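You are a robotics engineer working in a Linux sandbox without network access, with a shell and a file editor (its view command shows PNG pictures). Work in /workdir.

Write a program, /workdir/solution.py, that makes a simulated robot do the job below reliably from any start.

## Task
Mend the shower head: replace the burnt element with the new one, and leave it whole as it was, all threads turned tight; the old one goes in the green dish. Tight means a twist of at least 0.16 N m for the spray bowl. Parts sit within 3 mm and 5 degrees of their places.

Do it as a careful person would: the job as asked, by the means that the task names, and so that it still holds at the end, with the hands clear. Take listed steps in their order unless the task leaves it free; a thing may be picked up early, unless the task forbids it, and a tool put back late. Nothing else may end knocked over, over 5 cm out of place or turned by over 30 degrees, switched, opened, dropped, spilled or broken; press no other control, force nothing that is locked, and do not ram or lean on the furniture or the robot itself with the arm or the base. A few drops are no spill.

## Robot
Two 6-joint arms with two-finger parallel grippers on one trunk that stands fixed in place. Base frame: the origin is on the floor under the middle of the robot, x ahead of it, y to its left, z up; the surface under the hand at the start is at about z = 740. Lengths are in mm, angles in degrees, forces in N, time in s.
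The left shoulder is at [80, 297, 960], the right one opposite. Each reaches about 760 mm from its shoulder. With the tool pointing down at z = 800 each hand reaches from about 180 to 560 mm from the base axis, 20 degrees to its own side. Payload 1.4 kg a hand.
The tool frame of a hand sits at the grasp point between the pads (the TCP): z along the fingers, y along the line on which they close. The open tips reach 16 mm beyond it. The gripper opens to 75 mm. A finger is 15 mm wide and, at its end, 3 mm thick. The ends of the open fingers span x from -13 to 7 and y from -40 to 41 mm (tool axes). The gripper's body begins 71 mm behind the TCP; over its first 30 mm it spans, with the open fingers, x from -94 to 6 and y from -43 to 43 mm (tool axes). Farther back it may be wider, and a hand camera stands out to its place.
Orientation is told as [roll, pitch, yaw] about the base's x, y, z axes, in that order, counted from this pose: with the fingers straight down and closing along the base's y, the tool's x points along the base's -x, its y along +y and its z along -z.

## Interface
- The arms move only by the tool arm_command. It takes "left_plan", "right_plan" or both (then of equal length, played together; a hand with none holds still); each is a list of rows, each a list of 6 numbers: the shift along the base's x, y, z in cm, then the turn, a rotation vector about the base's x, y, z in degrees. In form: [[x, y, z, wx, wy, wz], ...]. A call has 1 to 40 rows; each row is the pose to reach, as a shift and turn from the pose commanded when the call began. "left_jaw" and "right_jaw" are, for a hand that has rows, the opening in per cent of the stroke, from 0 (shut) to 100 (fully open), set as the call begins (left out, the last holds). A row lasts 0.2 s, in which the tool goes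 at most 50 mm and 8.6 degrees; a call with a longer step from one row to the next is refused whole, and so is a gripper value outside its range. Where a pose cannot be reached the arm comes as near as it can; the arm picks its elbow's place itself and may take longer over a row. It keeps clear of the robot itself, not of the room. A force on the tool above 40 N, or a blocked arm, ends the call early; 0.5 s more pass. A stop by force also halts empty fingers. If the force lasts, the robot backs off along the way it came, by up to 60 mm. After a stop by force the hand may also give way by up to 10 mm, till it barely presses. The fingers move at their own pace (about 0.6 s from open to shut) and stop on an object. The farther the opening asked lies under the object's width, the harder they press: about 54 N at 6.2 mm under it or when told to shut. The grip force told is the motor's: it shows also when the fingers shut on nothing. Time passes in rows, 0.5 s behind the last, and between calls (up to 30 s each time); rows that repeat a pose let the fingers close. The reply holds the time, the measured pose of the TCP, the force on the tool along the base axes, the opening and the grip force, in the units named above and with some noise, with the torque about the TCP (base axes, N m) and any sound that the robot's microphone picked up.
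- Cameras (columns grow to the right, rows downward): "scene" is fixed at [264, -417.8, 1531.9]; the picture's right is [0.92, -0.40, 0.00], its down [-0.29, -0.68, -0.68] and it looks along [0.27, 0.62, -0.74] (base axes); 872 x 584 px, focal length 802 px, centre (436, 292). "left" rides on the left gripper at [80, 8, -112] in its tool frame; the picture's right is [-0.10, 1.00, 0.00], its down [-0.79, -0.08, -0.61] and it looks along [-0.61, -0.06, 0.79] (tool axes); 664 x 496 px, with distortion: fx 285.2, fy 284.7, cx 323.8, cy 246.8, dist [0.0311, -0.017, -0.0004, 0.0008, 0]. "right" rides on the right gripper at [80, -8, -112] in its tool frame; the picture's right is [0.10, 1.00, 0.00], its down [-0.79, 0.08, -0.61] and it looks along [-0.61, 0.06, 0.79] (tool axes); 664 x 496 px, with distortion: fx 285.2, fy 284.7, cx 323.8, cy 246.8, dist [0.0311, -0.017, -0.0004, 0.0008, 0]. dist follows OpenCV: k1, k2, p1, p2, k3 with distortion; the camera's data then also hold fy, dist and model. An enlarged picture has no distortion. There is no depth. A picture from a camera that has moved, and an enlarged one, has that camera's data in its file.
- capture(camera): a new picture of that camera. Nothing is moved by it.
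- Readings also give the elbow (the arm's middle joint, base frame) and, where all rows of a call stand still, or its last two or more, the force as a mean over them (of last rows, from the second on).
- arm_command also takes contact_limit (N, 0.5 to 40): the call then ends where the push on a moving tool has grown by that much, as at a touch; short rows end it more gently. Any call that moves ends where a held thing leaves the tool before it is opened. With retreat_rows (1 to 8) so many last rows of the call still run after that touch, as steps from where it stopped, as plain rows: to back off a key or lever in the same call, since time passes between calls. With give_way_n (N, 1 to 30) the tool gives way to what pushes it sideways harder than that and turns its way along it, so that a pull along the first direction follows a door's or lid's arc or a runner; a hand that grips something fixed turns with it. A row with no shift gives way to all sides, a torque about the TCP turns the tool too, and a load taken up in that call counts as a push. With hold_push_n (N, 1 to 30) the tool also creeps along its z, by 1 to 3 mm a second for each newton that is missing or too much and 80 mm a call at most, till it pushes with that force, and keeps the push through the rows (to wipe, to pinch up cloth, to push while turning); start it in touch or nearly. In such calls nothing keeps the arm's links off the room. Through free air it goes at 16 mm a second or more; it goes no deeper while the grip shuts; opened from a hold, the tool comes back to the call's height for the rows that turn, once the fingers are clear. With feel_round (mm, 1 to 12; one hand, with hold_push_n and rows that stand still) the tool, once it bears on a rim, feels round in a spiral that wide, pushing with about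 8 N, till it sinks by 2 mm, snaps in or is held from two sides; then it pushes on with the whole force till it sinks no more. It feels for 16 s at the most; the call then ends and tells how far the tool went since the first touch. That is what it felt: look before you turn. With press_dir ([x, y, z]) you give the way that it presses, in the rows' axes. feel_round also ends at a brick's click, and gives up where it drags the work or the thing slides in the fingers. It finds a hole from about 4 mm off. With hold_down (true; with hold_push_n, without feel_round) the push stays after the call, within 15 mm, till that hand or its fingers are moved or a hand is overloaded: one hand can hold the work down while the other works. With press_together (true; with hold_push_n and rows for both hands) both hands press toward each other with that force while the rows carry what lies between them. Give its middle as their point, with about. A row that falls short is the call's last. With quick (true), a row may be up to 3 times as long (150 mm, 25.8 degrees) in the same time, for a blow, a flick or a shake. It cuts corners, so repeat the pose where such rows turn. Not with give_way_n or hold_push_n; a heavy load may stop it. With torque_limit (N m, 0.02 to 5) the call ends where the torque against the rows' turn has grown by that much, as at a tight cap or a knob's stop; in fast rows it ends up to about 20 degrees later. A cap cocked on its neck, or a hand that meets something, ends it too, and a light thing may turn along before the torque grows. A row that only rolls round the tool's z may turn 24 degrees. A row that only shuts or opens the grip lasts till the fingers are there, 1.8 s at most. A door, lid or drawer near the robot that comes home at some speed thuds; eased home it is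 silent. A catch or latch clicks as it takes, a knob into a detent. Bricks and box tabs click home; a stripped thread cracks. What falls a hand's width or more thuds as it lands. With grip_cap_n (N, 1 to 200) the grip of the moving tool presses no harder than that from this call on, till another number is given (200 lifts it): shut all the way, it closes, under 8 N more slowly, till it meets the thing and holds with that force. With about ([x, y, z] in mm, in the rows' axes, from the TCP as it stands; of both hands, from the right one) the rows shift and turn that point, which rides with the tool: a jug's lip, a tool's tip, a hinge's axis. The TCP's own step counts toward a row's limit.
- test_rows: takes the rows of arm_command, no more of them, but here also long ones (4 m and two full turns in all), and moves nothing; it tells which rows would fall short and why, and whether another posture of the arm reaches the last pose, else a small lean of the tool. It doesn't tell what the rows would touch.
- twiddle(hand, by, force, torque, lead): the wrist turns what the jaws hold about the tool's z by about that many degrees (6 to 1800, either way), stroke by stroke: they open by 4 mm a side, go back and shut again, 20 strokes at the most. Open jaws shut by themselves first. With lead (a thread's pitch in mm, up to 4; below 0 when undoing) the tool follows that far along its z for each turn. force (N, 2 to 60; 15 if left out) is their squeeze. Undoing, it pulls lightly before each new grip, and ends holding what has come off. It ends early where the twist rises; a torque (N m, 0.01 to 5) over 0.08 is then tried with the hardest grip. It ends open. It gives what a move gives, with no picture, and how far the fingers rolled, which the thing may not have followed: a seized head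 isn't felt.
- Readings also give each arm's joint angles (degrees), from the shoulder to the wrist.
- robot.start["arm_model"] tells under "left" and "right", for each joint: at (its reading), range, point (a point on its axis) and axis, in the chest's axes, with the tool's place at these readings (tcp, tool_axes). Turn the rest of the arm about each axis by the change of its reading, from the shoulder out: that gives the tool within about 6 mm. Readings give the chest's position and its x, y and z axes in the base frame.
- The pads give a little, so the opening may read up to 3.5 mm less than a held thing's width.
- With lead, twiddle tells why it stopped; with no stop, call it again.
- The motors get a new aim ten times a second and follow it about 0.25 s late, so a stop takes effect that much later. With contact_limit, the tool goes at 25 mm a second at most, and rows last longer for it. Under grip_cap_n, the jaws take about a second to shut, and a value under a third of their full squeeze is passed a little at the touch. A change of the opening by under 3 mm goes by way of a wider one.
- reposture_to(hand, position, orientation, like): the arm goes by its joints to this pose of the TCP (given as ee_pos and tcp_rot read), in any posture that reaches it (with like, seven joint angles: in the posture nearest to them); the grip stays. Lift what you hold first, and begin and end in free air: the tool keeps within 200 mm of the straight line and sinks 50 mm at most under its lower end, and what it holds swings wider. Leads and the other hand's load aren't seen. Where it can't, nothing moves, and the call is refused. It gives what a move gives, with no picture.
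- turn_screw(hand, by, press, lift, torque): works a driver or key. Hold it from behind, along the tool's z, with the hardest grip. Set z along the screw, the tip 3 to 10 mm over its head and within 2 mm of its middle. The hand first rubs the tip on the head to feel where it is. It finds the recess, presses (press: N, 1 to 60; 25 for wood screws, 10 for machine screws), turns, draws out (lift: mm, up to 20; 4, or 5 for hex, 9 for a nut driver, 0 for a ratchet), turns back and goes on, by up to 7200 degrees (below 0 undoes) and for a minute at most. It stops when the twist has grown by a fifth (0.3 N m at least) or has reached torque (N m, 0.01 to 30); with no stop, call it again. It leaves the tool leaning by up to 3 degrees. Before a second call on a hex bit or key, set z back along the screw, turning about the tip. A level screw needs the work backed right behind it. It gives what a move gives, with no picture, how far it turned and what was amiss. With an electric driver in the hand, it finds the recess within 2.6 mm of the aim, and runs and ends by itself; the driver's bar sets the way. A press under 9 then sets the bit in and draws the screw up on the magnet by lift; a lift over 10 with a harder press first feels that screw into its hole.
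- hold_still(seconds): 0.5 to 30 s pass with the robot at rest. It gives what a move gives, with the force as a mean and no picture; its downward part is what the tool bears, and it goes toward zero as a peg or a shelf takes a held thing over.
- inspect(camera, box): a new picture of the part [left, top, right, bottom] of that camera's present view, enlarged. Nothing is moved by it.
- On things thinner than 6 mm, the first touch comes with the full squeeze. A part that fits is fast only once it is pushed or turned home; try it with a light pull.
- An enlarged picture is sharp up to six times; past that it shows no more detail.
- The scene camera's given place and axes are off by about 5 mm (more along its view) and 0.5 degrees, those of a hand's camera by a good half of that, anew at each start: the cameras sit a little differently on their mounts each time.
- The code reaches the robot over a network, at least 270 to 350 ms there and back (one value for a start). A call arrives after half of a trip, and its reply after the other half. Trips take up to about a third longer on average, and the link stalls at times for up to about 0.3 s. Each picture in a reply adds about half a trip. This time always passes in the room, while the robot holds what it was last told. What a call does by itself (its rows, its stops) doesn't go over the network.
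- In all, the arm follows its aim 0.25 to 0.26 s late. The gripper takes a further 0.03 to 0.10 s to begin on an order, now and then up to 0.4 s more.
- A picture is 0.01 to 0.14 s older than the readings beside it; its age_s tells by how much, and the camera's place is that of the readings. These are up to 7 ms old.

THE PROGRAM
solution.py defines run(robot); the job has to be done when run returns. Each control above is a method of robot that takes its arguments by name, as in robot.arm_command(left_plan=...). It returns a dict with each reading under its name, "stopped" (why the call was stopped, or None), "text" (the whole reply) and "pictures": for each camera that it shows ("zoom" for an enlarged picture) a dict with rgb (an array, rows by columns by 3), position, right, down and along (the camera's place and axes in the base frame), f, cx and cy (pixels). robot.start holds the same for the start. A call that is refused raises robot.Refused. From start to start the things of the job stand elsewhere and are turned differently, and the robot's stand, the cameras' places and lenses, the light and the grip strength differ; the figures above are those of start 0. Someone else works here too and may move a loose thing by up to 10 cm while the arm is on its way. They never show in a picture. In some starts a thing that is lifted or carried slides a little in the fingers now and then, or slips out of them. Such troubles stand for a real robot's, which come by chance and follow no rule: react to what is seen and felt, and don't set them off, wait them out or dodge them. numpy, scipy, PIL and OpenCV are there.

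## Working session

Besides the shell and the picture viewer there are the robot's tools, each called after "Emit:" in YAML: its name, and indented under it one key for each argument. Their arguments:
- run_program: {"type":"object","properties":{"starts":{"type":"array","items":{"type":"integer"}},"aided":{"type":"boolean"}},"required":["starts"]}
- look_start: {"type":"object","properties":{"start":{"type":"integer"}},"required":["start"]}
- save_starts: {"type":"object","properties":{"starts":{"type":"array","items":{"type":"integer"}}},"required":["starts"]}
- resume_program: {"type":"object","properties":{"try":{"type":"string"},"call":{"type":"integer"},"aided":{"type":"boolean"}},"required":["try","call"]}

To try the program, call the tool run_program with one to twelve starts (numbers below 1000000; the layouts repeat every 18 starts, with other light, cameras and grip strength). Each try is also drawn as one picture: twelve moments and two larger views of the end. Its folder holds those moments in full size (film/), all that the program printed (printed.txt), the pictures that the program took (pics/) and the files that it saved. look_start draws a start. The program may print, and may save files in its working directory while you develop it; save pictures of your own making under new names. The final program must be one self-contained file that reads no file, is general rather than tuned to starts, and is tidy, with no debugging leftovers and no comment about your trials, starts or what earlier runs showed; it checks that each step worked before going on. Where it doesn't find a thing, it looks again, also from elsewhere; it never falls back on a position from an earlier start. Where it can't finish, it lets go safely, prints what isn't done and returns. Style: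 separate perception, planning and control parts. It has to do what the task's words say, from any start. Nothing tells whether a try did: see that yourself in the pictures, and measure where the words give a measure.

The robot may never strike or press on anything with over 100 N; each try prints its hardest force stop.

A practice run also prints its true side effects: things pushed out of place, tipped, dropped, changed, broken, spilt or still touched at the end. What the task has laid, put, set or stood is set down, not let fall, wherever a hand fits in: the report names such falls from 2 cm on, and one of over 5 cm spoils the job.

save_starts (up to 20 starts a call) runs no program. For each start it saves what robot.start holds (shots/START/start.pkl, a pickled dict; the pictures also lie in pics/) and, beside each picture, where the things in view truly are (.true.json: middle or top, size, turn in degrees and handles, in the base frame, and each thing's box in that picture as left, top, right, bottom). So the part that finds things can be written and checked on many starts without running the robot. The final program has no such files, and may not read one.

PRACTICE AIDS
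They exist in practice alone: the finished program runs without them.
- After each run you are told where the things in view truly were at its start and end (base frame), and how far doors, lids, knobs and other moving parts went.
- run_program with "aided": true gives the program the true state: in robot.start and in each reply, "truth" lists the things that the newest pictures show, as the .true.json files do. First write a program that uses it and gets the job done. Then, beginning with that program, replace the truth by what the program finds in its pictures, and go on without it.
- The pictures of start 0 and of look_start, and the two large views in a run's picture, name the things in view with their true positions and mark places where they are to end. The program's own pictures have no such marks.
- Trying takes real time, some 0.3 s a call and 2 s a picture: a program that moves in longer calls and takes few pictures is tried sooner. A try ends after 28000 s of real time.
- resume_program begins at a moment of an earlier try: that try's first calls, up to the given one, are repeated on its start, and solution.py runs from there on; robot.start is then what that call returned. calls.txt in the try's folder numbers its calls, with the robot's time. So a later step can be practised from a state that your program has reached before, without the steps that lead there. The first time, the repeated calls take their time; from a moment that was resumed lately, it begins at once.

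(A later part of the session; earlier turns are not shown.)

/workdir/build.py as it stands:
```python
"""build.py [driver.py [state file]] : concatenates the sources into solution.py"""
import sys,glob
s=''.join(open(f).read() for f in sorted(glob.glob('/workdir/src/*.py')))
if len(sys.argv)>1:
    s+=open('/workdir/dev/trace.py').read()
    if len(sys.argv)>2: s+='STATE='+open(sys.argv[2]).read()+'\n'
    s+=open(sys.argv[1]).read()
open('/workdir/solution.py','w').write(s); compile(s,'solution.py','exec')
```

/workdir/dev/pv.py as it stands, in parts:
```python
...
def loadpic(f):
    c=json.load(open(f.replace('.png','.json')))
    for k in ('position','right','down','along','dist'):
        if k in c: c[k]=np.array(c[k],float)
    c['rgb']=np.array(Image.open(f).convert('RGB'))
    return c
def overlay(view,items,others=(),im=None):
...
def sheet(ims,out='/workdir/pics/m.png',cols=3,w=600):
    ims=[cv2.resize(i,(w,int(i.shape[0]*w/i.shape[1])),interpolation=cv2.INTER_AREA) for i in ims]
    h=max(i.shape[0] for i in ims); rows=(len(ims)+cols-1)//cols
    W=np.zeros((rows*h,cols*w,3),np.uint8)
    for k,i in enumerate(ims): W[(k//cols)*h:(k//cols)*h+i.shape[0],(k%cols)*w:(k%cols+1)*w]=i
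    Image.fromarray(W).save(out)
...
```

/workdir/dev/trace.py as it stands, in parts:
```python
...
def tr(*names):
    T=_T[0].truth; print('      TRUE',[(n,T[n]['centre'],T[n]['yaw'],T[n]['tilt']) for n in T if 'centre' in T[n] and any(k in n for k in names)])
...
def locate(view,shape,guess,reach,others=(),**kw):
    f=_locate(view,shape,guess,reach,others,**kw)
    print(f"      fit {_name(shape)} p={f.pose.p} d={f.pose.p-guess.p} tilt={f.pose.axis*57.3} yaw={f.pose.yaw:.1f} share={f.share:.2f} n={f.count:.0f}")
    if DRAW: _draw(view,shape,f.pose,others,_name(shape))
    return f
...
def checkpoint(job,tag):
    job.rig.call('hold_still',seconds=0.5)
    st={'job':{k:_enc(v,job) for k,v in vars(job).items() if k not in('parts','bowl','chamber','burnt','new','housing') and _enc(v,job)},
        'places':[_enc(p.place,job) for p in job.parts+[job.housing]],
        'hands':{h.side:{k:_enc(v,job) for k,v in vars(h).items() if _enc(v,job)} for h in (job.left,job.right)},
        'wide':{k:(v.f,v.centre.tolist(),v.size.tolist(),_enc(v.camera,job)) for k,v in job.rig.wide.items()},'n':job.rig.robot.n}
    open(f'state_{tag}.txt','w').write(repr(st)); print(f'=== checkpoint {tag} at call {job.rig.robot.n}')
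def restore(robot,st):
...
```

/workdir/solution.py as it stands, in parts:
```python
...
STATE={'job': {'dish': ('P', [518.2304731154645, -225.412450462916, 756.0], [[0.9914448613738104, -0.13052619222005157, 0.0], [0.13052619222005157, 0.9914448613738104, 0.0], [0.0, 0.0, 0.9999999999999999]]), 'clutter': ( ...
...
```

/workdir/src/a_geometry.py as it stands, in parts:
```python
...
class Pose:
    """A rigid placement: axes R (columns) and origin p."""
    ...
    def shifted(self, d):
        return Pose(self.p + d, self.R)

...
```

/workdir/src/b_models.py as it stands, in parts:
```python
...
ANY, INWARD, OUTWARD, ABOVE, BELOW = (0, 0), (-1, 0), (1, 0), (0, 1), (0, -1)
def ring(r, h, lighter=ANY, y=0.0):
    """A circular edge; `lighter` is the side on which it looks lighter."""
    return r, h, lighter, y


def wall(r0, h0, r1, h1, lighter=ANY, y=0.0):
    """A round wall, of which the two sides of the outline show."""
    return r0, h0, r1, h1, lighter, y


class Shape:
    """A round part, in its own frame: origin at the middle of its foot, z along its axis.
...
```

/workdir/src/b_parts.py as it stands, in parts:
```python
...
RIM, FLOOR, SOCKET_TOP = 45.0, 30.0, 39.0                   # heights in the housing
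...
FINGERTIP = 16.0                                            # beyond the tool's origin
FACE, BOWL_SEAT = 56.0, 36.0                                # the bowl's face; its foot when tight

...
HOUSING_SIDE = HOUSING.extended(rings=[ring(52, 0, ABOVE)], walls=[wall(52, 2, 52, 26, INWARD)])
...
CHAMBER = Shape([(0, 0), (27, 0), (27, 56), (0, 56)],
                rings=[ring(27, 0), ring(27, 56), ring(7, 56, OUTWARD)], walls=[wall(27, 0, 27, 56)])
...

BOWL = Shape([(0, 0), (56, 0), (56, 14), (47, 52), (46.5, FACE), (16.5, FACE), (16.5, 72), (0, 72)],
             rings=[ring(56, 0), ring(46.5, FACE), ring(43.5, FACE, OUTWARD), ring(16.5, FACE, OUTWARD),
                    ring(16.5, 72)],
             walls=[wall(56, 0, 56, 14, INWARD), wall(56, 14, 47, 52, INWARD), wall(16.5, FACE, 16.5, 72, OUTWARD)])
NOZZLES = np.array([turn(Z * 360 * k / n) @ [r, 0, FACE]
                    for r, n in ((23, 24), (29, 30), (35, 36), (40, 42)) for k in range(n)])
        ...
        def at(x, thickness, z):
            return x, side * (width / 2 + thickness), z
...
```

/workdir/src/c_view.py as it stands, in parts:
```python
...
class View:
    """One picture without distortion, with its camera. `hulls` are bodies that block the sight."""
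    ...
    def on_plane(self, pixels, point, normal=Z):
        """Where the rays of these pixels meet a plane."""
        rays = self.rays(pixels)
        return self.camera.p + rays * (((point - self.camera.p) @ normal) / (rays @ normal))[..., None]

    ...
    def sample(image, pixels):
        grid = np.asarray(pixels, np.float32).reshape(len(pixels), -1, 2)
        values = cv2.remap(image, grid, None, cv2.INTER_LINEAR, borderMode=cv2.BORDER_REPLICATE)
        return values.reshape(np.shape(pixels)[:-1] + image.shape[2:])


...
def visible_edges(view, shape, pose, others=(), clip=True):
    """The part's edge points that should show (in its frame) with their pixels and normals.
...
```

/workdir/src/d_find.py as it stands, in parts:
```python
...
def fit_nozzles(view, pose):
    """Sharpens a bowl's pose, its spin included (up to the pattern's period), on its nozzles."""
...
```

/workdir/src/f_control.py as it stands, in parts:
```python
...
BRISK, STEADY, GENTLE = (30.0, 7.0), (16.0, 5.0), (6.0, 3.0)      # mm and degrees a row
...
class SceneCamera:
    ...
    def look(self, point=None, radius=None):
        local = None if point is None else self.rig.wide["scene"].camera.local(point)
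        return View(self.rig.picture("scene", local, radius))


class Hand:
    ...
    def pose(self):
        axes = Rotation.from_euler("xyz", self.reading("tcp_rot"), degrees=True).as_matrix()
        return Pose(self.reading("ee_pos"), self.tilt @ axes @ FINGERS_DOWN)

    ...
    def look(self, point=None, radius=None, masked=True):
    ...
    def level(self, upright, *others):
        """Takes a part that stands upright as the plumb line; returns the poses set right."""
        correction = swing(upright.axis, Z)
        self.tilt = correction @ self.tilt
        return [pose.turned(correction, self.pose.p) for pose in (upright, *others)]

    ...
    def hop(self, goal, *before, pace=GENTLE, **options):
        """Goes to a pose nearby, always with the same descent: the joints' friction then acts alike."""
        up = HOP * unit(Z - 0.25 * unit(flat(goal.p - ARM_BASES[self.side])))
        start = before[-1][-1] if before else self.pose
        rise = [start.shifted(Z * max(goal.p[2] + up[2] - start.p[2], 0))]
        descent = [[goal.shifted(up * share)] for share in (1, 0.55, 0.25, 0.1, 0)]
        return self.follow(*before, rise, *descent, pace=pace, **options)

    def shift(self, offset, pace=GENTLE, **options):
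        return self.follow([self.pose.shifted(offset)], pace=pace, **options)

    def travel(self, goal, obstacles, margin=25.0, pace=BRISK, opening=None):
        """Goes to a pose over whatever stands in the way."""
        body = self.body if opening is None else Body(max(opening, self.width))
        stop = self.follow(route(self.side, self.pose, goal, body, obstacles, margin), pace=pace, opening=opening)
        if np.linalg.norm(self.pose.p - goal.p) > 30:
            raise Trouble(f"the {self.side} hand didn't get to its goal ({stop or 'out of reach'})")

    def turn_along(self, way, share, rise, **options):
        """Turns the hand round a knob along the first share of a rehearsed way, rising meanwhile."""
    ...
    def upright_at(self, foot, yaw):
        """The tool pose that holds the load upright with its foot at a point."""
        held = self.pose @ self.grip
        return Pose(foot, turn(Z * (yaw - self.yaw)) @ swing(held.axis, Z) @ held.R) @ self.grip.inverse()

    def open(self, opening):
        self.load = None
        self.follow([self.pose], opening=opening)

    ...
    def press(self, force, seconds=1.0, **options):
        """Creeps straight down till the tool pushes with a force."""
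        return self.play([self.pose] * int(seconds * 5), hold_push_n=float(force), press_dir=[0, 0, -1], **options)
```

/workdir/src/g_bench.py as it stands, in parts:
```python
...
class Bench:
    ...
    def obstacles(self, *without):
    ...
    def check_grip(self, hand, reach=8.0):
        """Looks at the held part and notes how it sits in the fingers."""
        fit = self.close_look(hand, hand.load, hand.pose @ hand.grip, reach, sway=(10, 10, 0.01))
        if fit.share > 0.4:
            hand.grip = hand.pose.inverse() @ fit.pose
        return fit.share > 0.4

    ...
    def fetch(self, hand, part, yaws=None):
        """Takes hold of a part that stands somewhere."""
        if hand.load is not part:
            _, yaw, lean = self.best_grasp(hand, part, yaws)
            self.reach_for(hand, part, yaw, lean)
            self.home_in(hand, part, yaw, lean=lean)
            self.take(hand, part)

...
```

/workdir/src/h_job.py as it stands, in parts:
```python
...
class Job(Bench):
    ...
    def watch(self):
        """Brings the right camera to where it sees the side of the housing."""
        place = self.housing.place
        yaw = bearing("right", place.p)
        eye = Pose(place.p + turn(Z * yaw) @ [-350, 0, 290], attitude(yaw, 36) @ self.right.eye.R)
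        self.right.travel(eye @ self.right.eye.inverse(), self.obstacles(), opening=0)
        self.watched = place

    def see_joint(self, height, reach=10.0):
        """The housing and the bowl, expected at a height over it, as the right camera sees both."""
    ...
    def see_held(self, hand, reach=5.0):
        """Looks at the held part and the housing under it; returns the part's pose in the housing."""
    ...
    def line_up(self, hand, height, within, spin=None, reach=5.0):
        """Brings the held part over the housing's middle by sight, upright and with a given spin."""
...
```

View /workdir/pics/m.png

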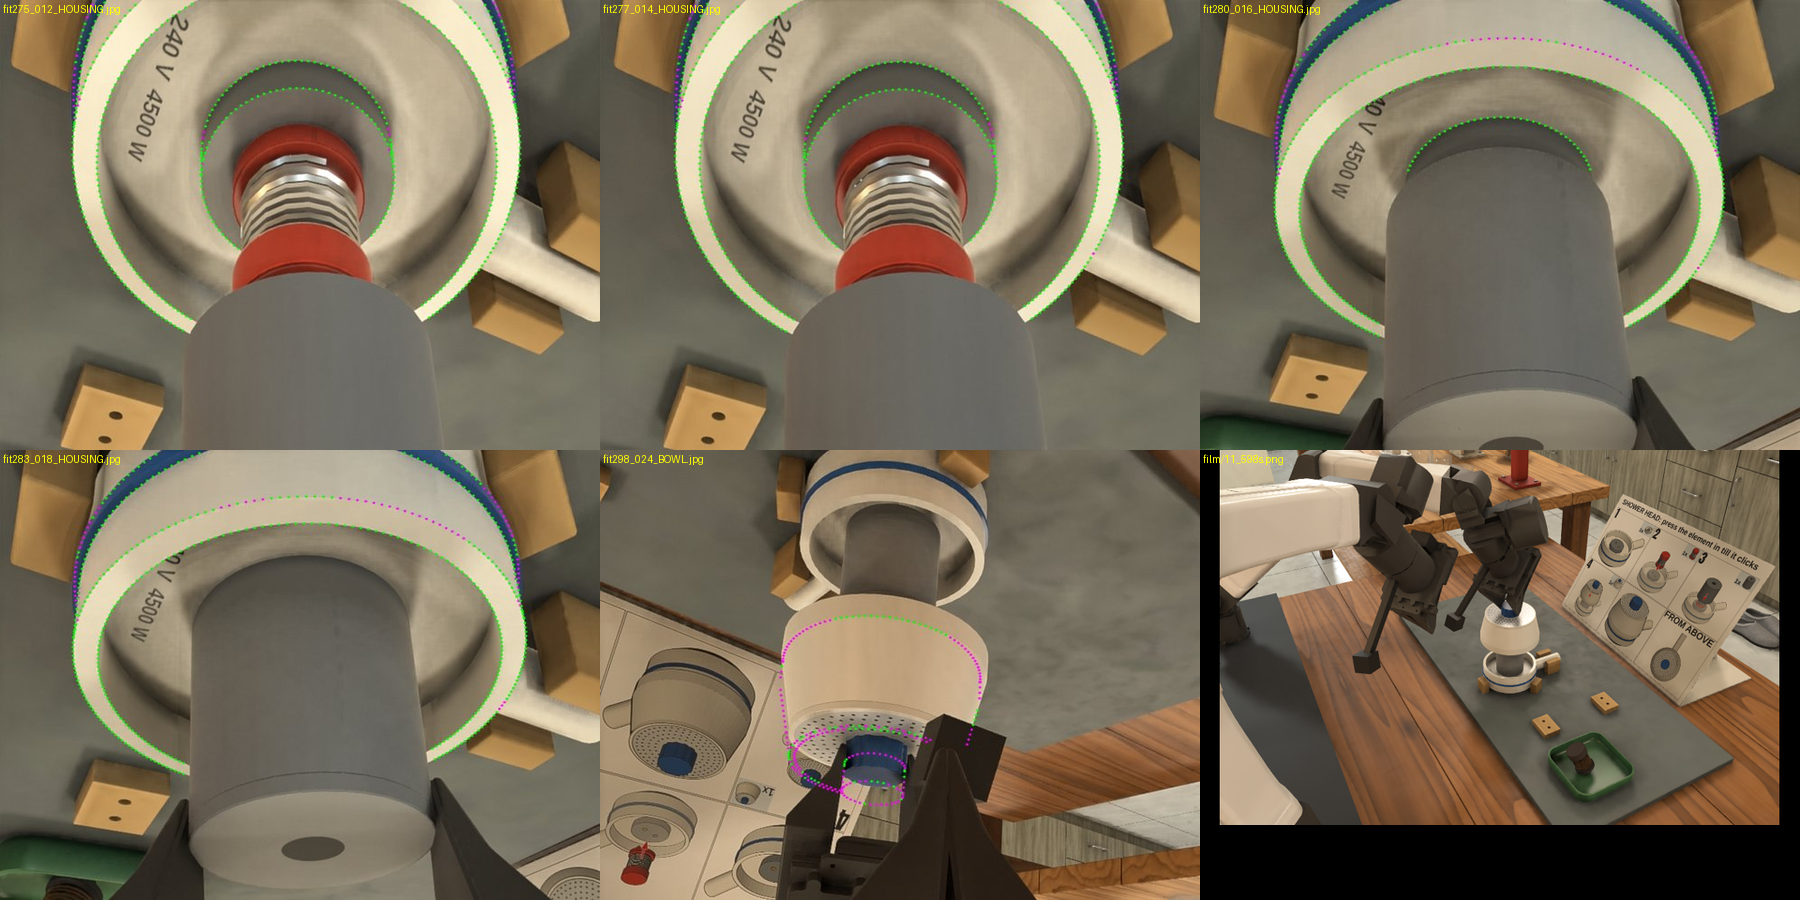

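```bash
cd /workdir && cat > dev/x1.py <<'E'
def run(robot):
    j=restore(robot,STATE); L=j.left
    j.fetch(L,j.bowl)
    j.watch()
    L.travel(L.upright_at(j.housing.place.at(Z*98),j.yaws[-1]),j.obstacles(),14,STEADY)
    j.check_grip(L)
    L.hop(L.upright_at(j.housing.place.at(Z*58),j.yaws[-1]))
    j.see_joint(58,45)
    j.line_up(L,51,1.0,None)
    checkpoint(j,'bowl_lined')
    L.press(3,2.0)
    print(j.see_held(L).p); tr('bowl','housing')
    checkpoint(j,'bowl_down')
    L.turn_along(j.tightening,1.0,-1.0)
    s=j.see_held(L); print(s.p,s.axis*57.3); tr('bowl','housing')
    checkpoint(j,'bowl_turned')
    L.shift(Z*10)
    s=j.see_held(L); print(s.p,s.axis*57.3); tr('bowl','housing')
E
python build.py dev/x1.py runs/024_start14/state_chambered.txt
```

```text
(no output)
```

Emit:
resume_program:
  try: "024_start14"
  call: 287
  aided: true

```text
start 14: the program crashed; ended at 601 s after 12 calls; force stops 0; side effects: shower bowl is still touched; picture: runs/025_start14/film.png
truly, at the start (base frame, mm): new element middle [433.0, -92.0, 776.0], turned 23.0 degrees; spray bowl middle [525.0, 40.0, 824.0], turned -90.0 degrees; scrap dish top [525.0, -225.0, 756.0], turned -90.0 degrees; green dish middle [525.0, -225.0, 763.0], turned -90.0 degrees; shower housing middle [556.0, 40.0, 774.0], turned -90.0 degrees; shower work board middle [585.0, 40.0, 761.0], turned -90.0 degrees
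truly, at the end (base frame, mm): heating chamber middle [526.0, 40.0, 810.0], turned -92.0 degrees; new element middle [525.0, 41.0, 808.0], turned 91.0 degrees; spray bowl middle [521.0, 45.0, 844.0], turned 147.0 degrees; burnt element middle [512.0, -219.0, 778.0], turned -132.0 degrees; scrap dish top [526.0, -225.0, 756.0], turned -90.0 degrees; shower housing middle [557.0, 41.0, 774.0], turned -90.0 degrees; shower work board middle [585.0, 40.0, 761.0], turned -90.0 degrees; green dish middle [526.0, -225.0, 763.0], turned -90.0 degrees; shower leaflet middle [878.0, 32.0, 873.0], turned -92.0 degrees
9 -0.3] yaw=172.4 share=0.99 n=106
[290] t=579.2 arm_ left 10 [ -0.6  -1.4 -30.5  -0.6  -0.3   1.4] {'left_jaw': 76.0} -> p=[622.3, 231.5, 851.9] r=[-0.8, -39.9, -6.1] F=[-0.9, 0.4, 1.1] Tz=-0.05 w=57.5 g=0.0 
[291] inspect {'camera': 'left', 'box': [120, 0, 511, 292]}
      fit BOWL p=[628.  229.4 755.1] d=[-0.2 -0.4  0.2] tilt=[-0.7  0.1 57.3] yaw=172.4 share=0.69 n=279
      dots p=[628.1 229.4 754.8] tilt=[-0.  0.] yaw=172.4 share=1.00 n=103
[292] t=583.2 arm_ left 8 [  0.8  -1.5 -21.8  -0.3   0.6  -0.1]  -> p=[622.8, 230.7, 828.8] r=[-1.1, -39.2, -5.7] F=[-1.4, 0.2, 1.7] Tz=-0.01 w=57.5 g=0.0 
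[293] inspect {'camera': 'left', 'box': [115, 24, 521, 328]}
      fit BOWL p=[628.4 229.9 755.1] d=[0.3 0.4 0.3] tilt=[-0.7 -0.  57.3] yaw=172.4 share=0.60 n=225
      dots p=[628.  229.9 754.7] tilt=[0. 0.] yaw=172.4 share=0.97 n=86
[294] t=586.7 arm_ left 2 [0. 0. 0. 0. 0. 0.] {'grip_cap_n': 40.0, 'left_jaw': 0.0} -> p=[623.2, 230.4, 828.5] r=[-1.3, -39.3, -5.5] F=[-5.9, 0.3, 0.6] Tz=-0.01 w=33.1 g=38.7 
[295] t=591.4 arm_ right 19 [174.4 415.8  38.8  -7.1 -34.3  94.5] {'right_jaw': 0.0} -> p=[335.2, -86.2, 1001.9] r=[0.0, -35.5, 37.3] F=[0.4, -0.2, 2.2] Tz=0.03 w=0.2 g=37.9 
[296] t=596.1 arm_ left 19 [-103.  -193.3   98.8   -0.1   -0.    35.8]  -> p=[521.3, 33.6, 928.1] r=[-2.0, -38.7, 29.9] F=[-4.7, 4.2, -2.3] Tz=-0.02 w=33.1 g=38.4 
[297] inspect {'camera': 'left', 'box': [116, 23, 524, 328]}
      fit BOWL p=[525.6  36.4 855.1] d=[0.3 0.1 0.5] tilt=[-1.1 -0.3 57.3] yaw=-152.5 share=0.68 n=237
      dots p=[525.3  36.3 854.8] tilt=[-0.2  0. ] yaw=-152.5 share=1.00 n=90
[298] t=600.7 arm_ left 12 [ -0.4   3.1 -41.3   0.    0.2   0.8]  -> p=[517.4, 38.4, 885.1] r=[-0.8, -38.5, 30.0] F=[-4.5, 3.6, -1.3] Tz=0.0 w=33.1 g=38.1 
[299] inspect {'camera': 'right', 'box': [188, 69, 432, 252]}
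      fit BOWL p=[514.5  28.1 783.7] d=[-10.2 -11.3 -29.8] tilt=[ 1.1 -1.6 57.3] yaw=0.0 share=0.36 n=115
      dots p=[510.7  22.9 784.6] tilt=[2.4 1.3] yaw=24.5 share=0.09 n=9
Traceback (most recent call last):
  File "solution.py", line 1444, in run
    j.see_joint(58,45)
    ~~~~~~~~~~~^^^^^^^
  File "solution.py", line 1172, in see_joint
    raise Trouble("the right camera can't make out the bowl")
<run_path>.Trouble: the right camera can't make out the bowl
```

View /workdir/runs/025_start14/fit299_005_BOWL.jpg

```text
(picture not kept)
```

```bash
cd /workdir && ls runs/025_start14/ runs/025_start14/pics | tail -32; cat dev/fitdims.py
```

```text
runs/025_start14/:
calls.txt
film
film.png
fit289_001_BOWL.jpg
fit291_002_BOWL.jpg
fit293_003_BOWL.jpg
fit297_004_BOWL.jpg
fit299_005_BOWL.jpg
pics
printed.txt
solution.py

runs/025_start14/pics:
342_zoom.json
342_zoom.png
344_zoom.json
344_zoom.png
346_zoom.json
346_zoom.png
350_zoom.json
350_zoom.png
353_zoom.json
353_zoom.png
exec(open('/workdir/dev/pv.py').read())
from scipy.optimize import least_squares
def fitdims(make,d0,free,items,iters=4,reach=(6,4,3,2.5)):
    """items: list of (view,pose,others)."""
    d=dict(d0); poses=[i[1] for i in items]
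    for it in range(iters):
        sh=make(d); data=[]
        for (v,_,oth),ps in zip(items,poses):
            p,px,n,sg=visible_edges(v,sh,ps,oth)
            o,c=nearest_edges(v,px,n,sg,reach[min(it,len(reach)-1)])
            eye=ps.local(v.camera.p); step=max(6.0/v.scale(ps.p),0.5)
            data.append((px+o[:,None]*n,n,np.clip((c-.025)/.1,0,1),p,eye,step))
        # per point derivative wrt dims through nearest point on the perturbed shape
        from scipy.spatial import cKDTree
        Js=[]
        for (t,n,w,p,eye,step) in data:
            base,_,_=sh.edges(eye,step); idx=cKDTree(base).query(p)[1]; J=[]
            for k in free:
                dd=dict(d); dd[k]+=1e-4; q,_,_=make(dd).edges(eye,step)
                J.append((q[idx]-base[idx])/1e-4 if len(q)==len(base) else 0*p)
            Js.append(np.array(J))
        def res(x):
            out=[]
            for i,((t,n,w,p,eye,step),J) in enumerate(zip(data,Js)):
                y=x[len(free)+5*i:len(free)+5*i+5]
                ps=poses[i].turned(turn(poses[i].R@[y[3],y[4],0])).shifted(y[:3])
                pp=p+np.tensordot(x[:len(free)],J,1)
                out.append(np.sum((t-items[i][0].project(ps.at(pp)))*n,1)*w)
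            return np.r_[np.concatenate(out),x[:len(free)]*.3]
        s=least_squares(res,np.zeros(len(free)+5*len(items)),loss='cauchy',f_scale=.7); x=s.x
        for j,k in enumerate(free): d[k]+=x[j]
        for i in range(len(poses)):
            y=x[len(free)+5*i:len(free)+5*i+5]
            poses[i]=poses[i].turned(turn(poses[i].R@[y[3],y[4],0])).shifted(y[:3])
        print(it,{k:round(float(d[k]),2) for k in free},round(np.median(np.abs(s.fun)),3))
    return d,poses
```

```bash
cd /workdir && python - <<'E'
exec(open('/workdir/dev/pv.py').read())
ims=[]
for f,p in (('025_start14/pics/342',[630,230,755]),('025_start14/pics/350',[525,36,855]),('025_start14/pics/353',[521,45,808])):
    v=View(loadpic(f'runs/{f}_zoom.png'))
    if f.endswith('353'):
        g=v.on_plane(np.array([321,303.]),Z*(808+72)); p=g-Z*72
    fit=locate(v,BOWL,Pose(p),10); n=fit_nozzles(v,fit.pose)
    print(fit.pose.p,fit.share,n.pose.p,n.pose.axis*57.3,n.share,n.count)
    ims+=[v.rgb,overlay(v,[(BOWL,n.pose)])]
sheet(ims,cols=2,w=900)
E
```

```text
[630.72 226.78 755.4 ] 0.7973108887672424 [631.64 226.46 754.47] [-1.24  1.06 57.28] 0.9907407407407407 107.0
[528.29  34.45 854.63] 0.628867506980896 [528.07  34.34 854.34] [-1.47  1.15 57.27] 0.9038461538461539 94.0
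[469.11   2.7  808.71] 0.1573099046945572 [472.42   5.38 804.98] [ 1.32  0.38 57.28] 0.047619047619047616 5.0
```

View /workdir/pics/m.png

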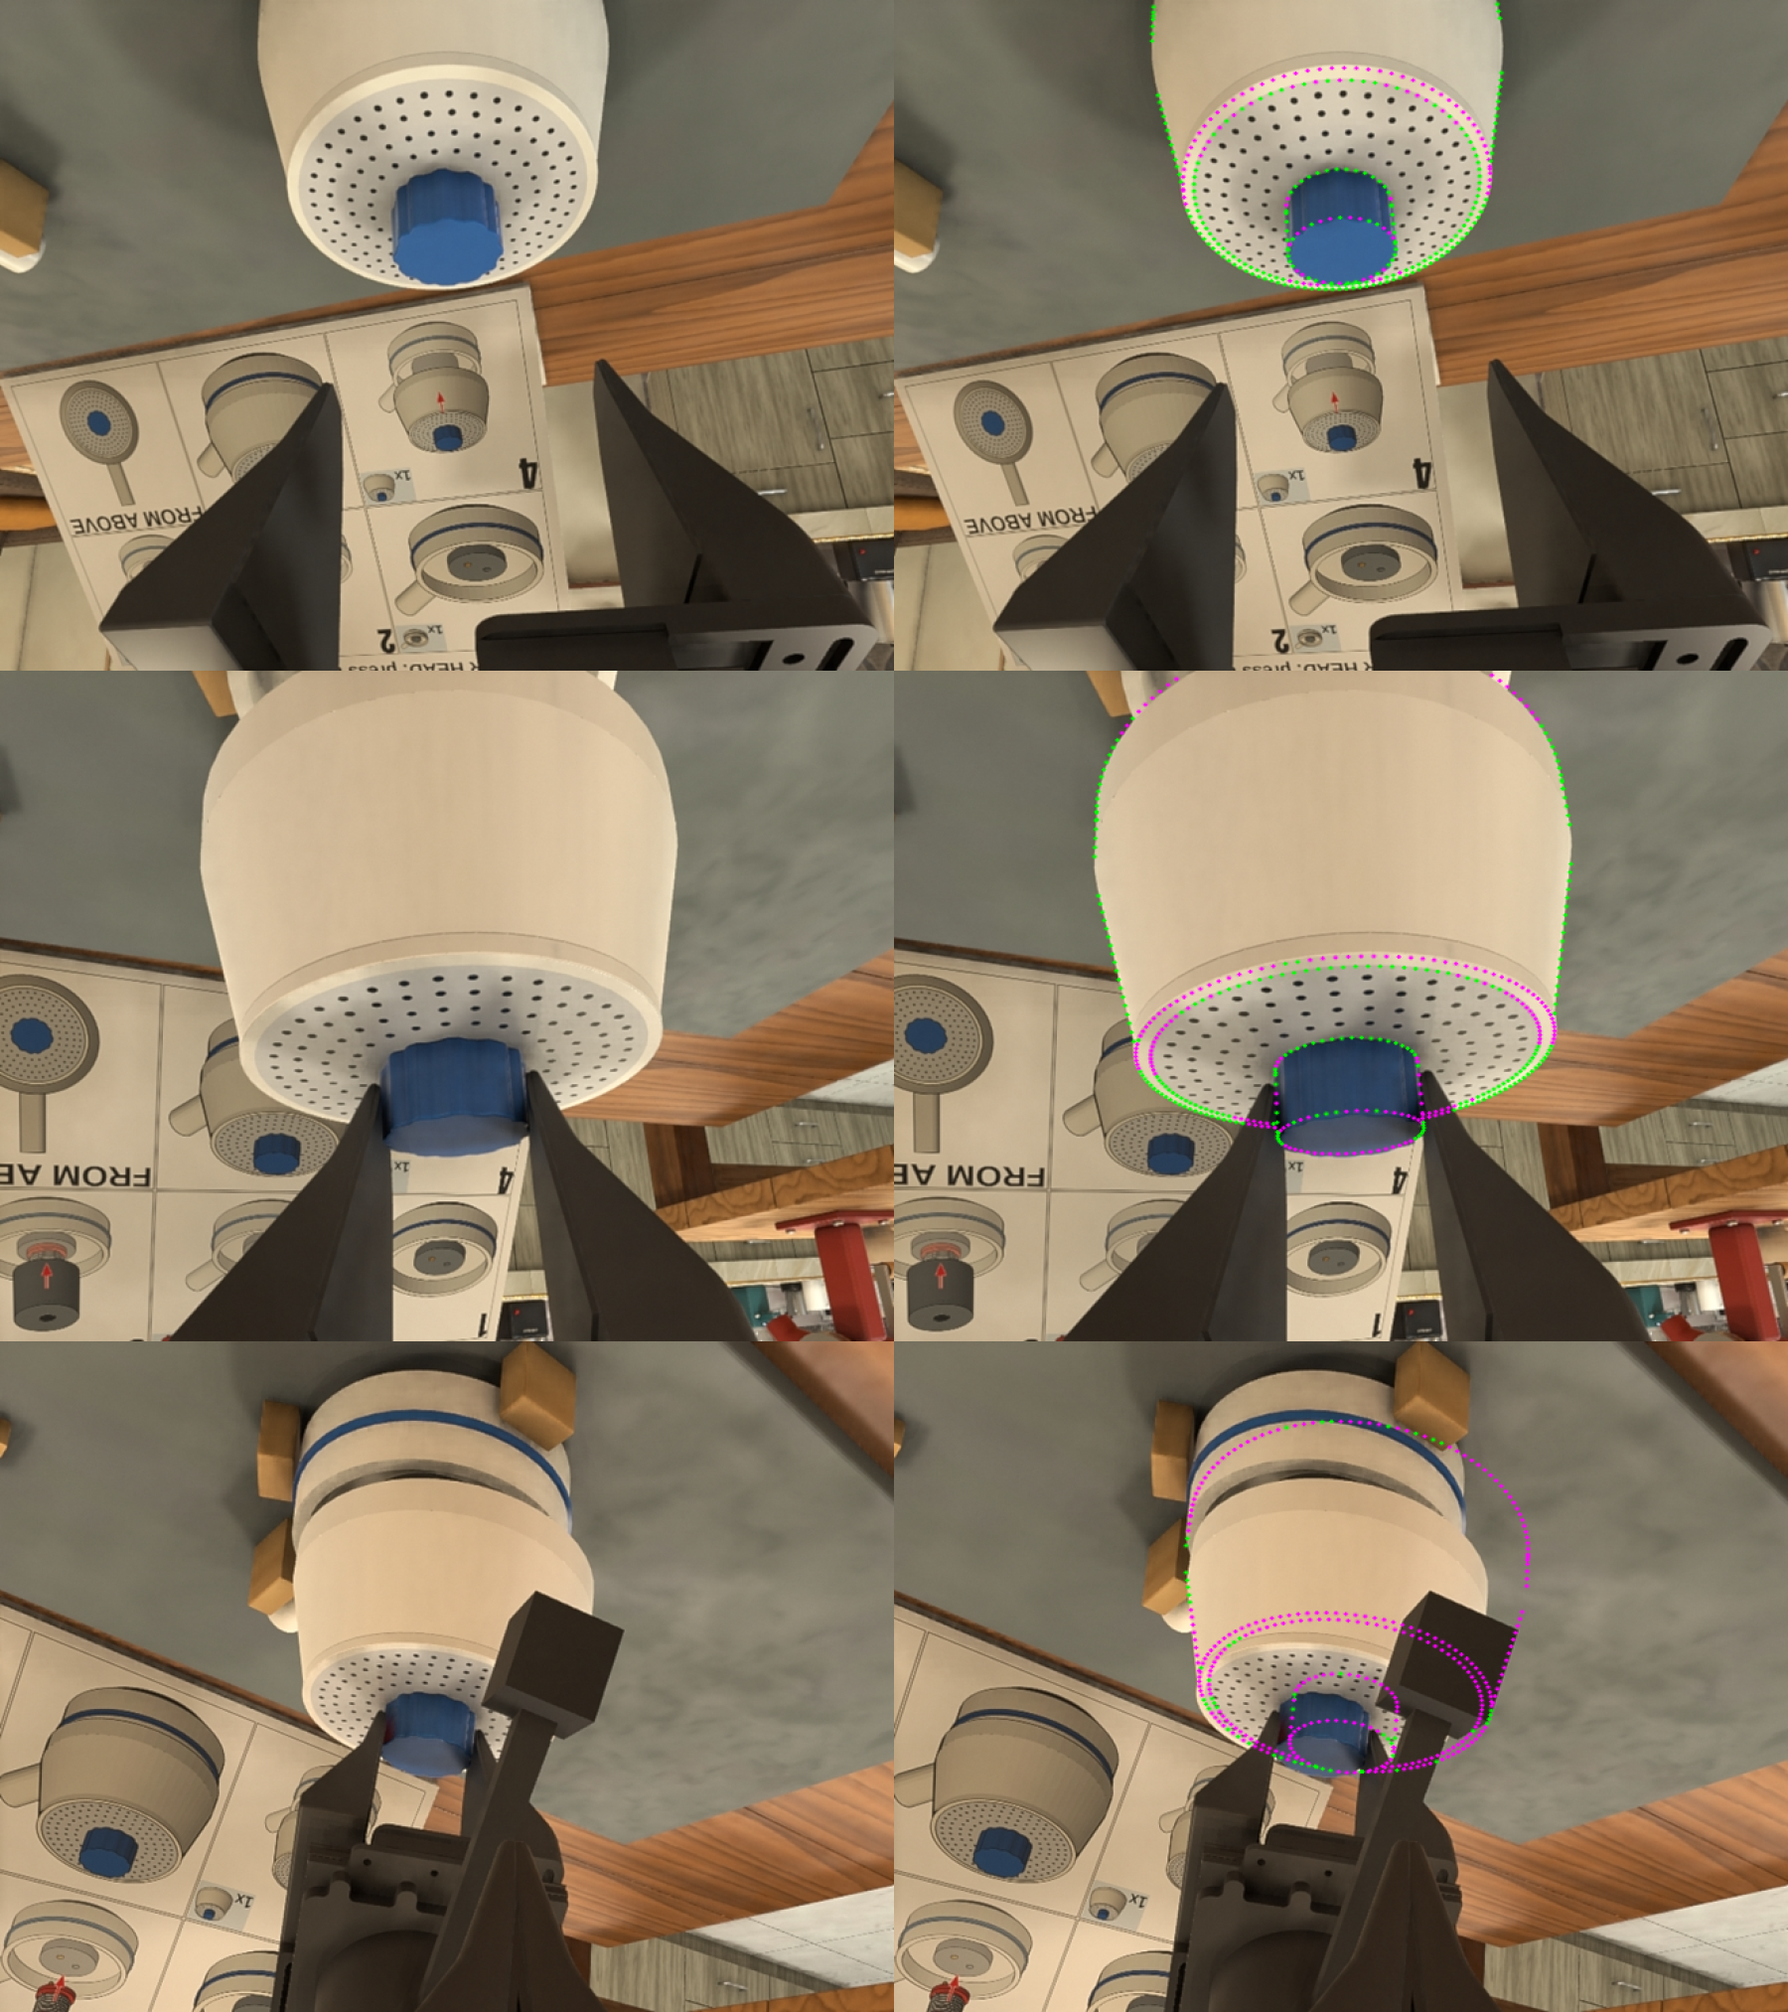

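```bash
cd /workdir && ls runs/018_start14/pics | wc -l && grep -n "inspect {'camera': 'right'" -A4 runs/018_start14/printed.txt | cut -c1-200 | head -30; python - <<'E'
exec(open('/workdir/dev/pv.py').read())
items=[]
for f,p in (('025_start14/pics/342',[630,230,755]),('025_start14/pics/344',[630,230,755]),('025_start14/pics/346',[630,230,755]),('025_start14/pics/350',[525,36,855])):
    v=View(loadpic(f'runs/{f}_zoom.png'))
    fit=locate(v,BOWL,Pose(p),10); n=fit_nozzles(v,fit.pose); items.append((v,n.pose))
for name,make,vals in (('outer face r',lambda x:ring(x,56),np.arange(45.5,49,.2)),('inner',lambda x:ring(x,56,OUTWARD),np.arange(42.5,45,.2)),
    ('shoulder h',lambda x:ring(47.2,x),np.arange(49,55,.4)),('skirt h',lambda x:ring(56,x),np.arange(10,18,.5)),('foot h',lambda x:ring(56,x),np.arange(-2,2,.25)),('knob top',lambda x:ring(16.5,x),np.arange(70,74,.25)),('knob r',lambda x:ring(x,56,OUTWARD),np.arange(15,18,.25))):
    out=[]
    for x in vals:
        sh=Shape(BOWL.profile,[make(x)]); tot=0;cnt=0
        for v,pose in items:
            p,px,n,sg=visible_edges(v,sh,pose)
            if len(p)==0: continue
            a=v.sample(v.tone,px+0.8*n)-v.sample(v.tone,px-0.8*n)
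            tot+=np.minimum(np.linalg.norm(a,axis=1),.3).sum(); cnt+=len(p)
        out.append(tot/max(cnt,1))
    print(name,' '.join(f'{x:.1f}:{100*o:.0f}' for x,o in zip(vals,out)))
E
```

```text
120
8:[6] inspect {'camera': 'right', 'box': [175, 140, 474, 364]}
9-      fit shape p=[ 163.  -492.8  962.6] d=[-1.3  3.6  1.6] tilt=[  2.1  -4.2 -57.1] yaw=119.7 share=0.95 n=122
10-[7] t=15.7 arm_ right 17 [170.8 401.8  37.5  -7.4 -34.4  93.1] {'right_jaw': 0.0} -> p=[337.9, -99.0, 999.3] r=[0.1, -37.1, 34.6] F=[-1.1, -1.4, -1.3] Tz=-0.04 w=0.1 g=44.1 
11:[8] inspect {'camera': 'right', 'box': [207, 62, 432, 230]}
12-      fit BOWL p=[514.5  24.3 762.2] d=[ -8.4  -3.3 -25.8] tilt=[ 2.8  2.2 57.2] yaw=-0.1 share=0.72 n=242
13-      dots p=[515.1  24.7 761.5] tilt=[3.2 2.6] yaw=-29.1 share=0.98 n=106
14-      fit HOUSING_SIDE p=[513.4  23.7 725.8] d=[0.3 0.5 0.3] tilt=[ 3.4  2.5 57.1] yaw=-29.1 share=0.46 n=47
15-[9] t=22.8 arm_ left 22 [ 356.7 -475.6  -49.3   19.2  -19.7  -30.4] {'left_jaw': 100.0} -> p=[523.7, 20.9, 914.1] r=[-1.6, -32.0, 29.8] F=[-4.0, 3.8, -1.1] Tz=-0.03 w=75.0 g=0.1 
--
255:[134] inspect {'camera': 'right', 'box': [229, 69, 410, 204]}
256-      fit BOWL p=[527.8  31.3 792.9] d=[-1.6 -4.1 -3.3] tilt=[-0.9 -0.9 57.3] yaw=-0.0 share=0.49 n=205
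257-      dots p=[526.7  30.2 793. ] tilt=[-0.7 -0.1] yaw=28.8 share=0.64 n=68
258-      fit HOUSING_SIDE p=[530.3  32.3 743.1] d=[ 0.9 -3.1  0.4] tilt=[-0.   0.1 57.3] yaw=-29.1 share=0.60 n=128
259-      TRUE [('spray bowl', [521.0, 37.0, 838.0], 148.0, 0), ('shower housing', [556.0, 39.0, 774.0], -90.0, 0)]
outer face r 45.5:5 45.7:7 45.9:9 46.1:11 46.3:13 46.5:15 46.7:18 46.9:19 47.1:21 47.3:21 47.5:19 47.7:15 47.9:12 48.1:10 48.3:8 48.5:7 48.7:6 48.9:5
inner 42.5:3 42.7:3 42.9:3 43.1:4 43.3:5 43.5:7 43.7:9 43.9:10 44.1:9 44.3:7 44.5:4 44.7:3 44.9:2
shoulder h 49.0:0 49.4:1 49.8:1 50.2:2 50.6:4 51.0:5 51.4:7 51.8:12 52.2:9 52.6:8 53.0:7 53.4:7 53.8:7 54.2:8 54.6:9
skirt h 10.0:8 10.5:7 11.0:8 11.5:8 12.0:9 12.5:11 13.0:13 13.5:13 14.0:13 14.5:12 15.0:13 15.5:12 16.0:11 16.5:10 17.0:9 17.5:8
foot h -2.0:12 -1.8:12 -1.5:13 -1.2:14 -1.0:16 -0.8:17 -0.5:19 -0.2:22 0.0:24 0.2:26 0.5:28 0.8:29 1.0:29 1.2:28 1.5:26 1.8:23
knob top 70.0:10 70.2:10 70.5:10 70.8:10 71.0:11 71.2:11 71.5:11 71.8:13 72.0:16 72.2:20 72.5:21 72.8:22 73.0:21 73.2:17 73.5:13 73.8:11
knob r 15.0:14 15.2:16 15.5:20 15.8:23 16.0:27 16.2:27 16.5:26 16.8:24 17.0:22 17.2:19 17.5:15 17.8:12
```

```bash
cd /workdir && python - <<'E'
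p='/workdir/src/b_parts.py'; s=open(p).read()
s=s.replace("FACE, BOWL_SEAT = 56.0, 36.0 ","FACE, BOWL_SEAT = 55.2, 36.0 ")
old=s[s.index("BOWL = Shape("):s.index("NOZZLES =")]
s=s.replace(old,'''BOWL = Shape([(0, 0), (56, 0), (56, 13), (47.2, 51), (47.2, FACE), (16.2, FACE), (16.2, 72), (0, 72)],
             rings=[ring(56, 0), ring(47.2, FACE), ring(44, FACE, OUTWARD), ring(16.2, FACE, OUTWARD),
                    ring(16.3, 72)],
             walls=[wall(56, 0, 56, 13, INWARD), wall(56, 13, 47, 51, INWARD), wall(16.4, FACE, 16.4, 72, OUTWARD)])
''')
open(p,'w').write(s)
E
cat > dev/x1.py <<'E'
def run(robot):
    j=restore(robot,STATE); L=j.left; R=j.right
    j.fetch(L,j.bowl)
    j.watch()
    v=R.look(j.watched.at(Z*30),110)
    f=locate(v,HOUSING_SIDE,j.watched,45,[(CHAMBER,j.watched.shifted(Z*FLOOR))])
    j.watched,=R.level(f.pose)
    v=R.look(j.watched.at(Z*30),65)
    f=locate(v,HOUSING_SIDE,j.watched,6,[(CHAMBER,j.watched.shifted(Z*FLOOR))])
    j.watched,=R.level(f.pose)
    L.travel(L.upright_at(j.housing.place.at(Z*98),j.yaws[2]),j.obstacles(),14,STEADY)
    j.check_grip(L)
    L.hop(L.upright_at(j.housing.place.at(Z*58),j.yaws[2]))
    j.line_up(L,51,1.0,None,10)
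    checkpoint(j,'bowl_lined')
    L.press(3,2.0)
    print(j.see_held(L).p); tr('bowl','housing')
    checkpoint(j,'bowl_down')
    L.turn_along(j.undoing[2:],1.0,0)
    s=j.see_held(L); print(s.p,s.axis*57.3); tr('bowl','housing')
    L.turn_along(j.tightening,1.0,-1.0)
    s=j.see_held(L); print(s.p,s.axis*57.3); tr('bowl','housing')
    checkpoint(j,'bowl_turned')
    L.shift(Z*12)
    s=j.see_held(L); print(s.p,s.axis*57.3); tr('bowl','housing')
E
python build.py dev/x1.py runs/024_start14/state_chambered.txt
```

```text
(no output)
```

Emit:
resume_program:
  try: "024_start14"
  call: 287
  aided: true

```text
start 14: the program crashed; ended at 600 s after 13 calls; force stops 0; side effects: none; picture: runs/026_start14/film.png
truly, at the start (base frame, mm): new element middle [433.0, -92.0, 776.0], turned 23.0 degrees; spray bowl middle [525.0, 40.0, 824.0], turned -90.0 degrees; scrap dish top [525.0, -225.0, 756.0], turned -90.0 degrees; green dish middle [525.0, -225.0, 763.0], turned -90.0 degrees; shower housing middle [556.0, 40.0, 774.0], turned -90.0 degrees; shower work board middle [585.0, 40.0, 761.0], turned -90.0 degrees
truly, at the end (base frame, mm): heating chamber middle [526.0, 40.0, 810.0], turned -92.0 degrees; spray bowl middle [604.0, 168.0, 788.0], turned 101.0 degrees; burnt element middle [512.0, -219.0, 778.0], turned -132.0 degrees; scrap dish top [526.0, -225.0, 756.0], turned -90.0 degrees; shower housing middle [557.0, 41.0, 774.0], turned -90.0 degrees; shower work board middle [585.0, 40.0, 761.0], turned -90.0 degrees; shower leaflet middle [878.0, 32.0, 873.0], turned -92.0 degrees; green dish middle [526.0, -225.0, 763.0], turned -90.0 degrees
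.2] {'left_jaw': 76.0} -> p=[622.5, 230.2, 849.9] r=[-1.3, -39.3, -5.7] F=[-1.8, 0.4, 1.5] Tz=-0.02 w=57.5 g=0.0 
[293] inspect {'camera': 'left', 'box': [122, 0, 515, 293]}
      fit BOWL p=[628.2 229.5 755.4] d=[ 0.1 -0.3 -0.2] tilt=[ 0.  -0.  57.3] yaw=172.4 share=0.83 n=335
      dots p=[628.1 229.5 755.5] tilt=[-0.  0.] yaw=172.4 share=0.99 n=103
[294] t=586.4 arm_ left 8 [  0.4  -0.4 -18.7   0.   -0.1  -0.2]  -> p=[623.5, 230.5, 830.5] r=[-1.3, -39.3, -5.7] F=[-2.7, -0.2, 1.5] Tz=0.03 w=57.5 g=0.3 
[295] inspect {'camera': 'left', 'box': [115, 21, 523, 326]}
      fit BOWL p=[628.2 230.1 755.4] d=[ 0.1  0.5 -0.2] tilt=[ 0.1  0.  57.3] yaw=172.4 share=0.76 n=288
      dots p=[628.1 230.1 755.5] tilt=[0. 0.] yaw=172.4 share=0.99 n=96
[296] t=589.8 arm_ left 2 [0. 0. 0. 0. 0. 0.] {'grip_cap_n': 40.0, 'left_jaw': 0.0} -> p=[625.8, 229.2, 831.8] r=[-1.2, -39.7, -5.8] F=[1.4, 0.4, 3.7] Tz=-0.07 w=33.1 g=38.0 
[297] t=594.5 arm_ right 19 [174.3 415.8  38.8  -7.  -34.3  94.4] {'right_jaw': 0.0} -> p=[336.6, -88.0, 1002.8] r=[0.1, -35.2, 36.9] F=[-1.3, -1.0, 0.5] Tz=0.04 w=0.0 g=38.0 
[298] inspect {'camera': 'right', 'box': [211, 67, 414, 219]}
      fit HOUSING_SIDE p=[516.3  19.7 727.9] d=[ -8.3 -19.8 -27.6] tilt=[ 3.2  2.6 57.2] yaw=0.6 share=0.61 n=288
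[299] inspect {'camera': 'right', 'box': [246, 71, 369, 163]}
      fit HOUSING_SIDE p=[531.   32.  743.3] d=[-0.1  0.1 -0.1] tilt=[-0.   0.  57.3] yaw=0.7 share=0.78 n=496
[300] t=600.0 arm_ left 19 [-103.8 -189.7   98.     0.1   -0.   -23.9]  -> p=[590.8, 137.8, 918.5] r=[-1.6, -40.0, -15.4] F=[-0.6, -0.1, 0.1] Tz=0.02 w=1.1 g=0.0 ['stopped in row 12 (left hand): the held thing left the tool; the commanded pose is now the measured one']
Traceback (most recent call last):
  File "solution.py", line 1447, in run
    L.travel(L.upright_at(j.housing.place.at(Z*98),j.yaws[2]),j.obstacles(),14,STEADY)
    ~~~~~~~~^^^^^^^^^^^^^^^^^^^^^^^^^^^^^^^^^^^^^^^^^^^^^^^^^^^^^^^^^^^^^^^^^^^^^^^^^^
  File "solution.py", line 876, in travel
    stop = self.follow(route(self.side, self.pose, goal, body, obstacles, margin), pace=pace, opening=opening)
  File "solution.py", line 859, in follow
    raise Lost(f"the {part.name} slipped out of the fingers")
<run_path>.Lost: the spray bowl slipped out of the fingers
```

```bash
cd /workdir && grep -v inspect runs/026_start14/printed.txt | tail -n +10 | cut -c1-250
```

```text
[294] t=586.4 arm_ left 8 [  0.4  -0.4 -18.7   0.   -0.1  -0.2]  -> p=[623.5, 230.5, 830.5] r=[-1.3, -39.3, -5.7] F=[-2.7, -0.2, 1.5] Tz=0.03 w=57.5 g=0.3 
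      fit BOWL p=[628.2 230.1 755.4] d=[ 0.1  0.5 -0.2] tilt=[ 0.1  0.  57.3] yaw=172.4 share=0.76 n=288
      dots p=[628.1 230.1 755.5] tilt=[0. 0.] yaw=172.4 share=0.99 n=96
[296] t=589.8 arm_ left 2 [0. 0. 0. 0. 0. 0.] {'grip_cap_n': 40.0, 'left_jaw': 0.0} -> p=[625.8, 229.2, 831.8] r=[-1.2, -39.7, -5.8] F=[1.4, 0.4, 3.7] Tz=-0.07 w=33.1 g=38.0 
[297] t=594.5 arm_ right 19 [174.3 415.8  38.8  -7.  -34.3  94.4] {'right_jaw': 0.0} -> p=[336.6, -88.0, 1002.8] r=[0.1, -35.2, 36.9] F=[-1.3, -1.0, 0.5] Tz=0.04 w=0.0 g=38.0 
      fit HOUSING_SIDE p=[516.3  19.7 727.9] d=[ -8.3 -19.8 -27.6] tilt=[ 3.2  2.6 57.2] yaw=0.6 share=0.61 n=288
      fit HOUSING_SIDE p=[531.   32.  743.3] d=[-0.1  0.1 -0.1] tilt=[-0.   0.  57.3] yaw=0.7 share=0.78 n=496
[300] t=600.0 arm_ left 19 [-103.8 -189.7   98.     0.1   -0.   -23.9]  -> p=[590.8, 137.8, 918.5] r=[-1.6, -40.0, -15.4] F=[-0.6, -0.1, 0.1] Tz=0.02 w=1.1 g=0.0 ['stopped in row 12 (left hand): the held thing left the tool; the commanded pose is now
Traceback (most recent call last):
  File "solution.py", line 1447, in run
    L.travel(L.upright_at(j.housing.place.at(Z*98),j.yaws[2]),j.obstacles(),14,STEADY)
    ~~~~~~~~^^^^^^^^^^^^^^^^^^^^^^^^^^^^^^^^^^^^^^^^^^^^^^^^^^^^^^^^^^^^^^^^^^^^^^^^^^
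  File "solution.py", line 876, in travel
    stop = self.follow(route(self.side, self.pose, goal, body, obstacles, margin), pace=pace, opening=opening)
  File "solution.py", line 859, in follow
    raise Lost(f"the {part.name} slipped out of the fingers")
<run_path>.Lost: the spray bowl slipped out of the fingers
```

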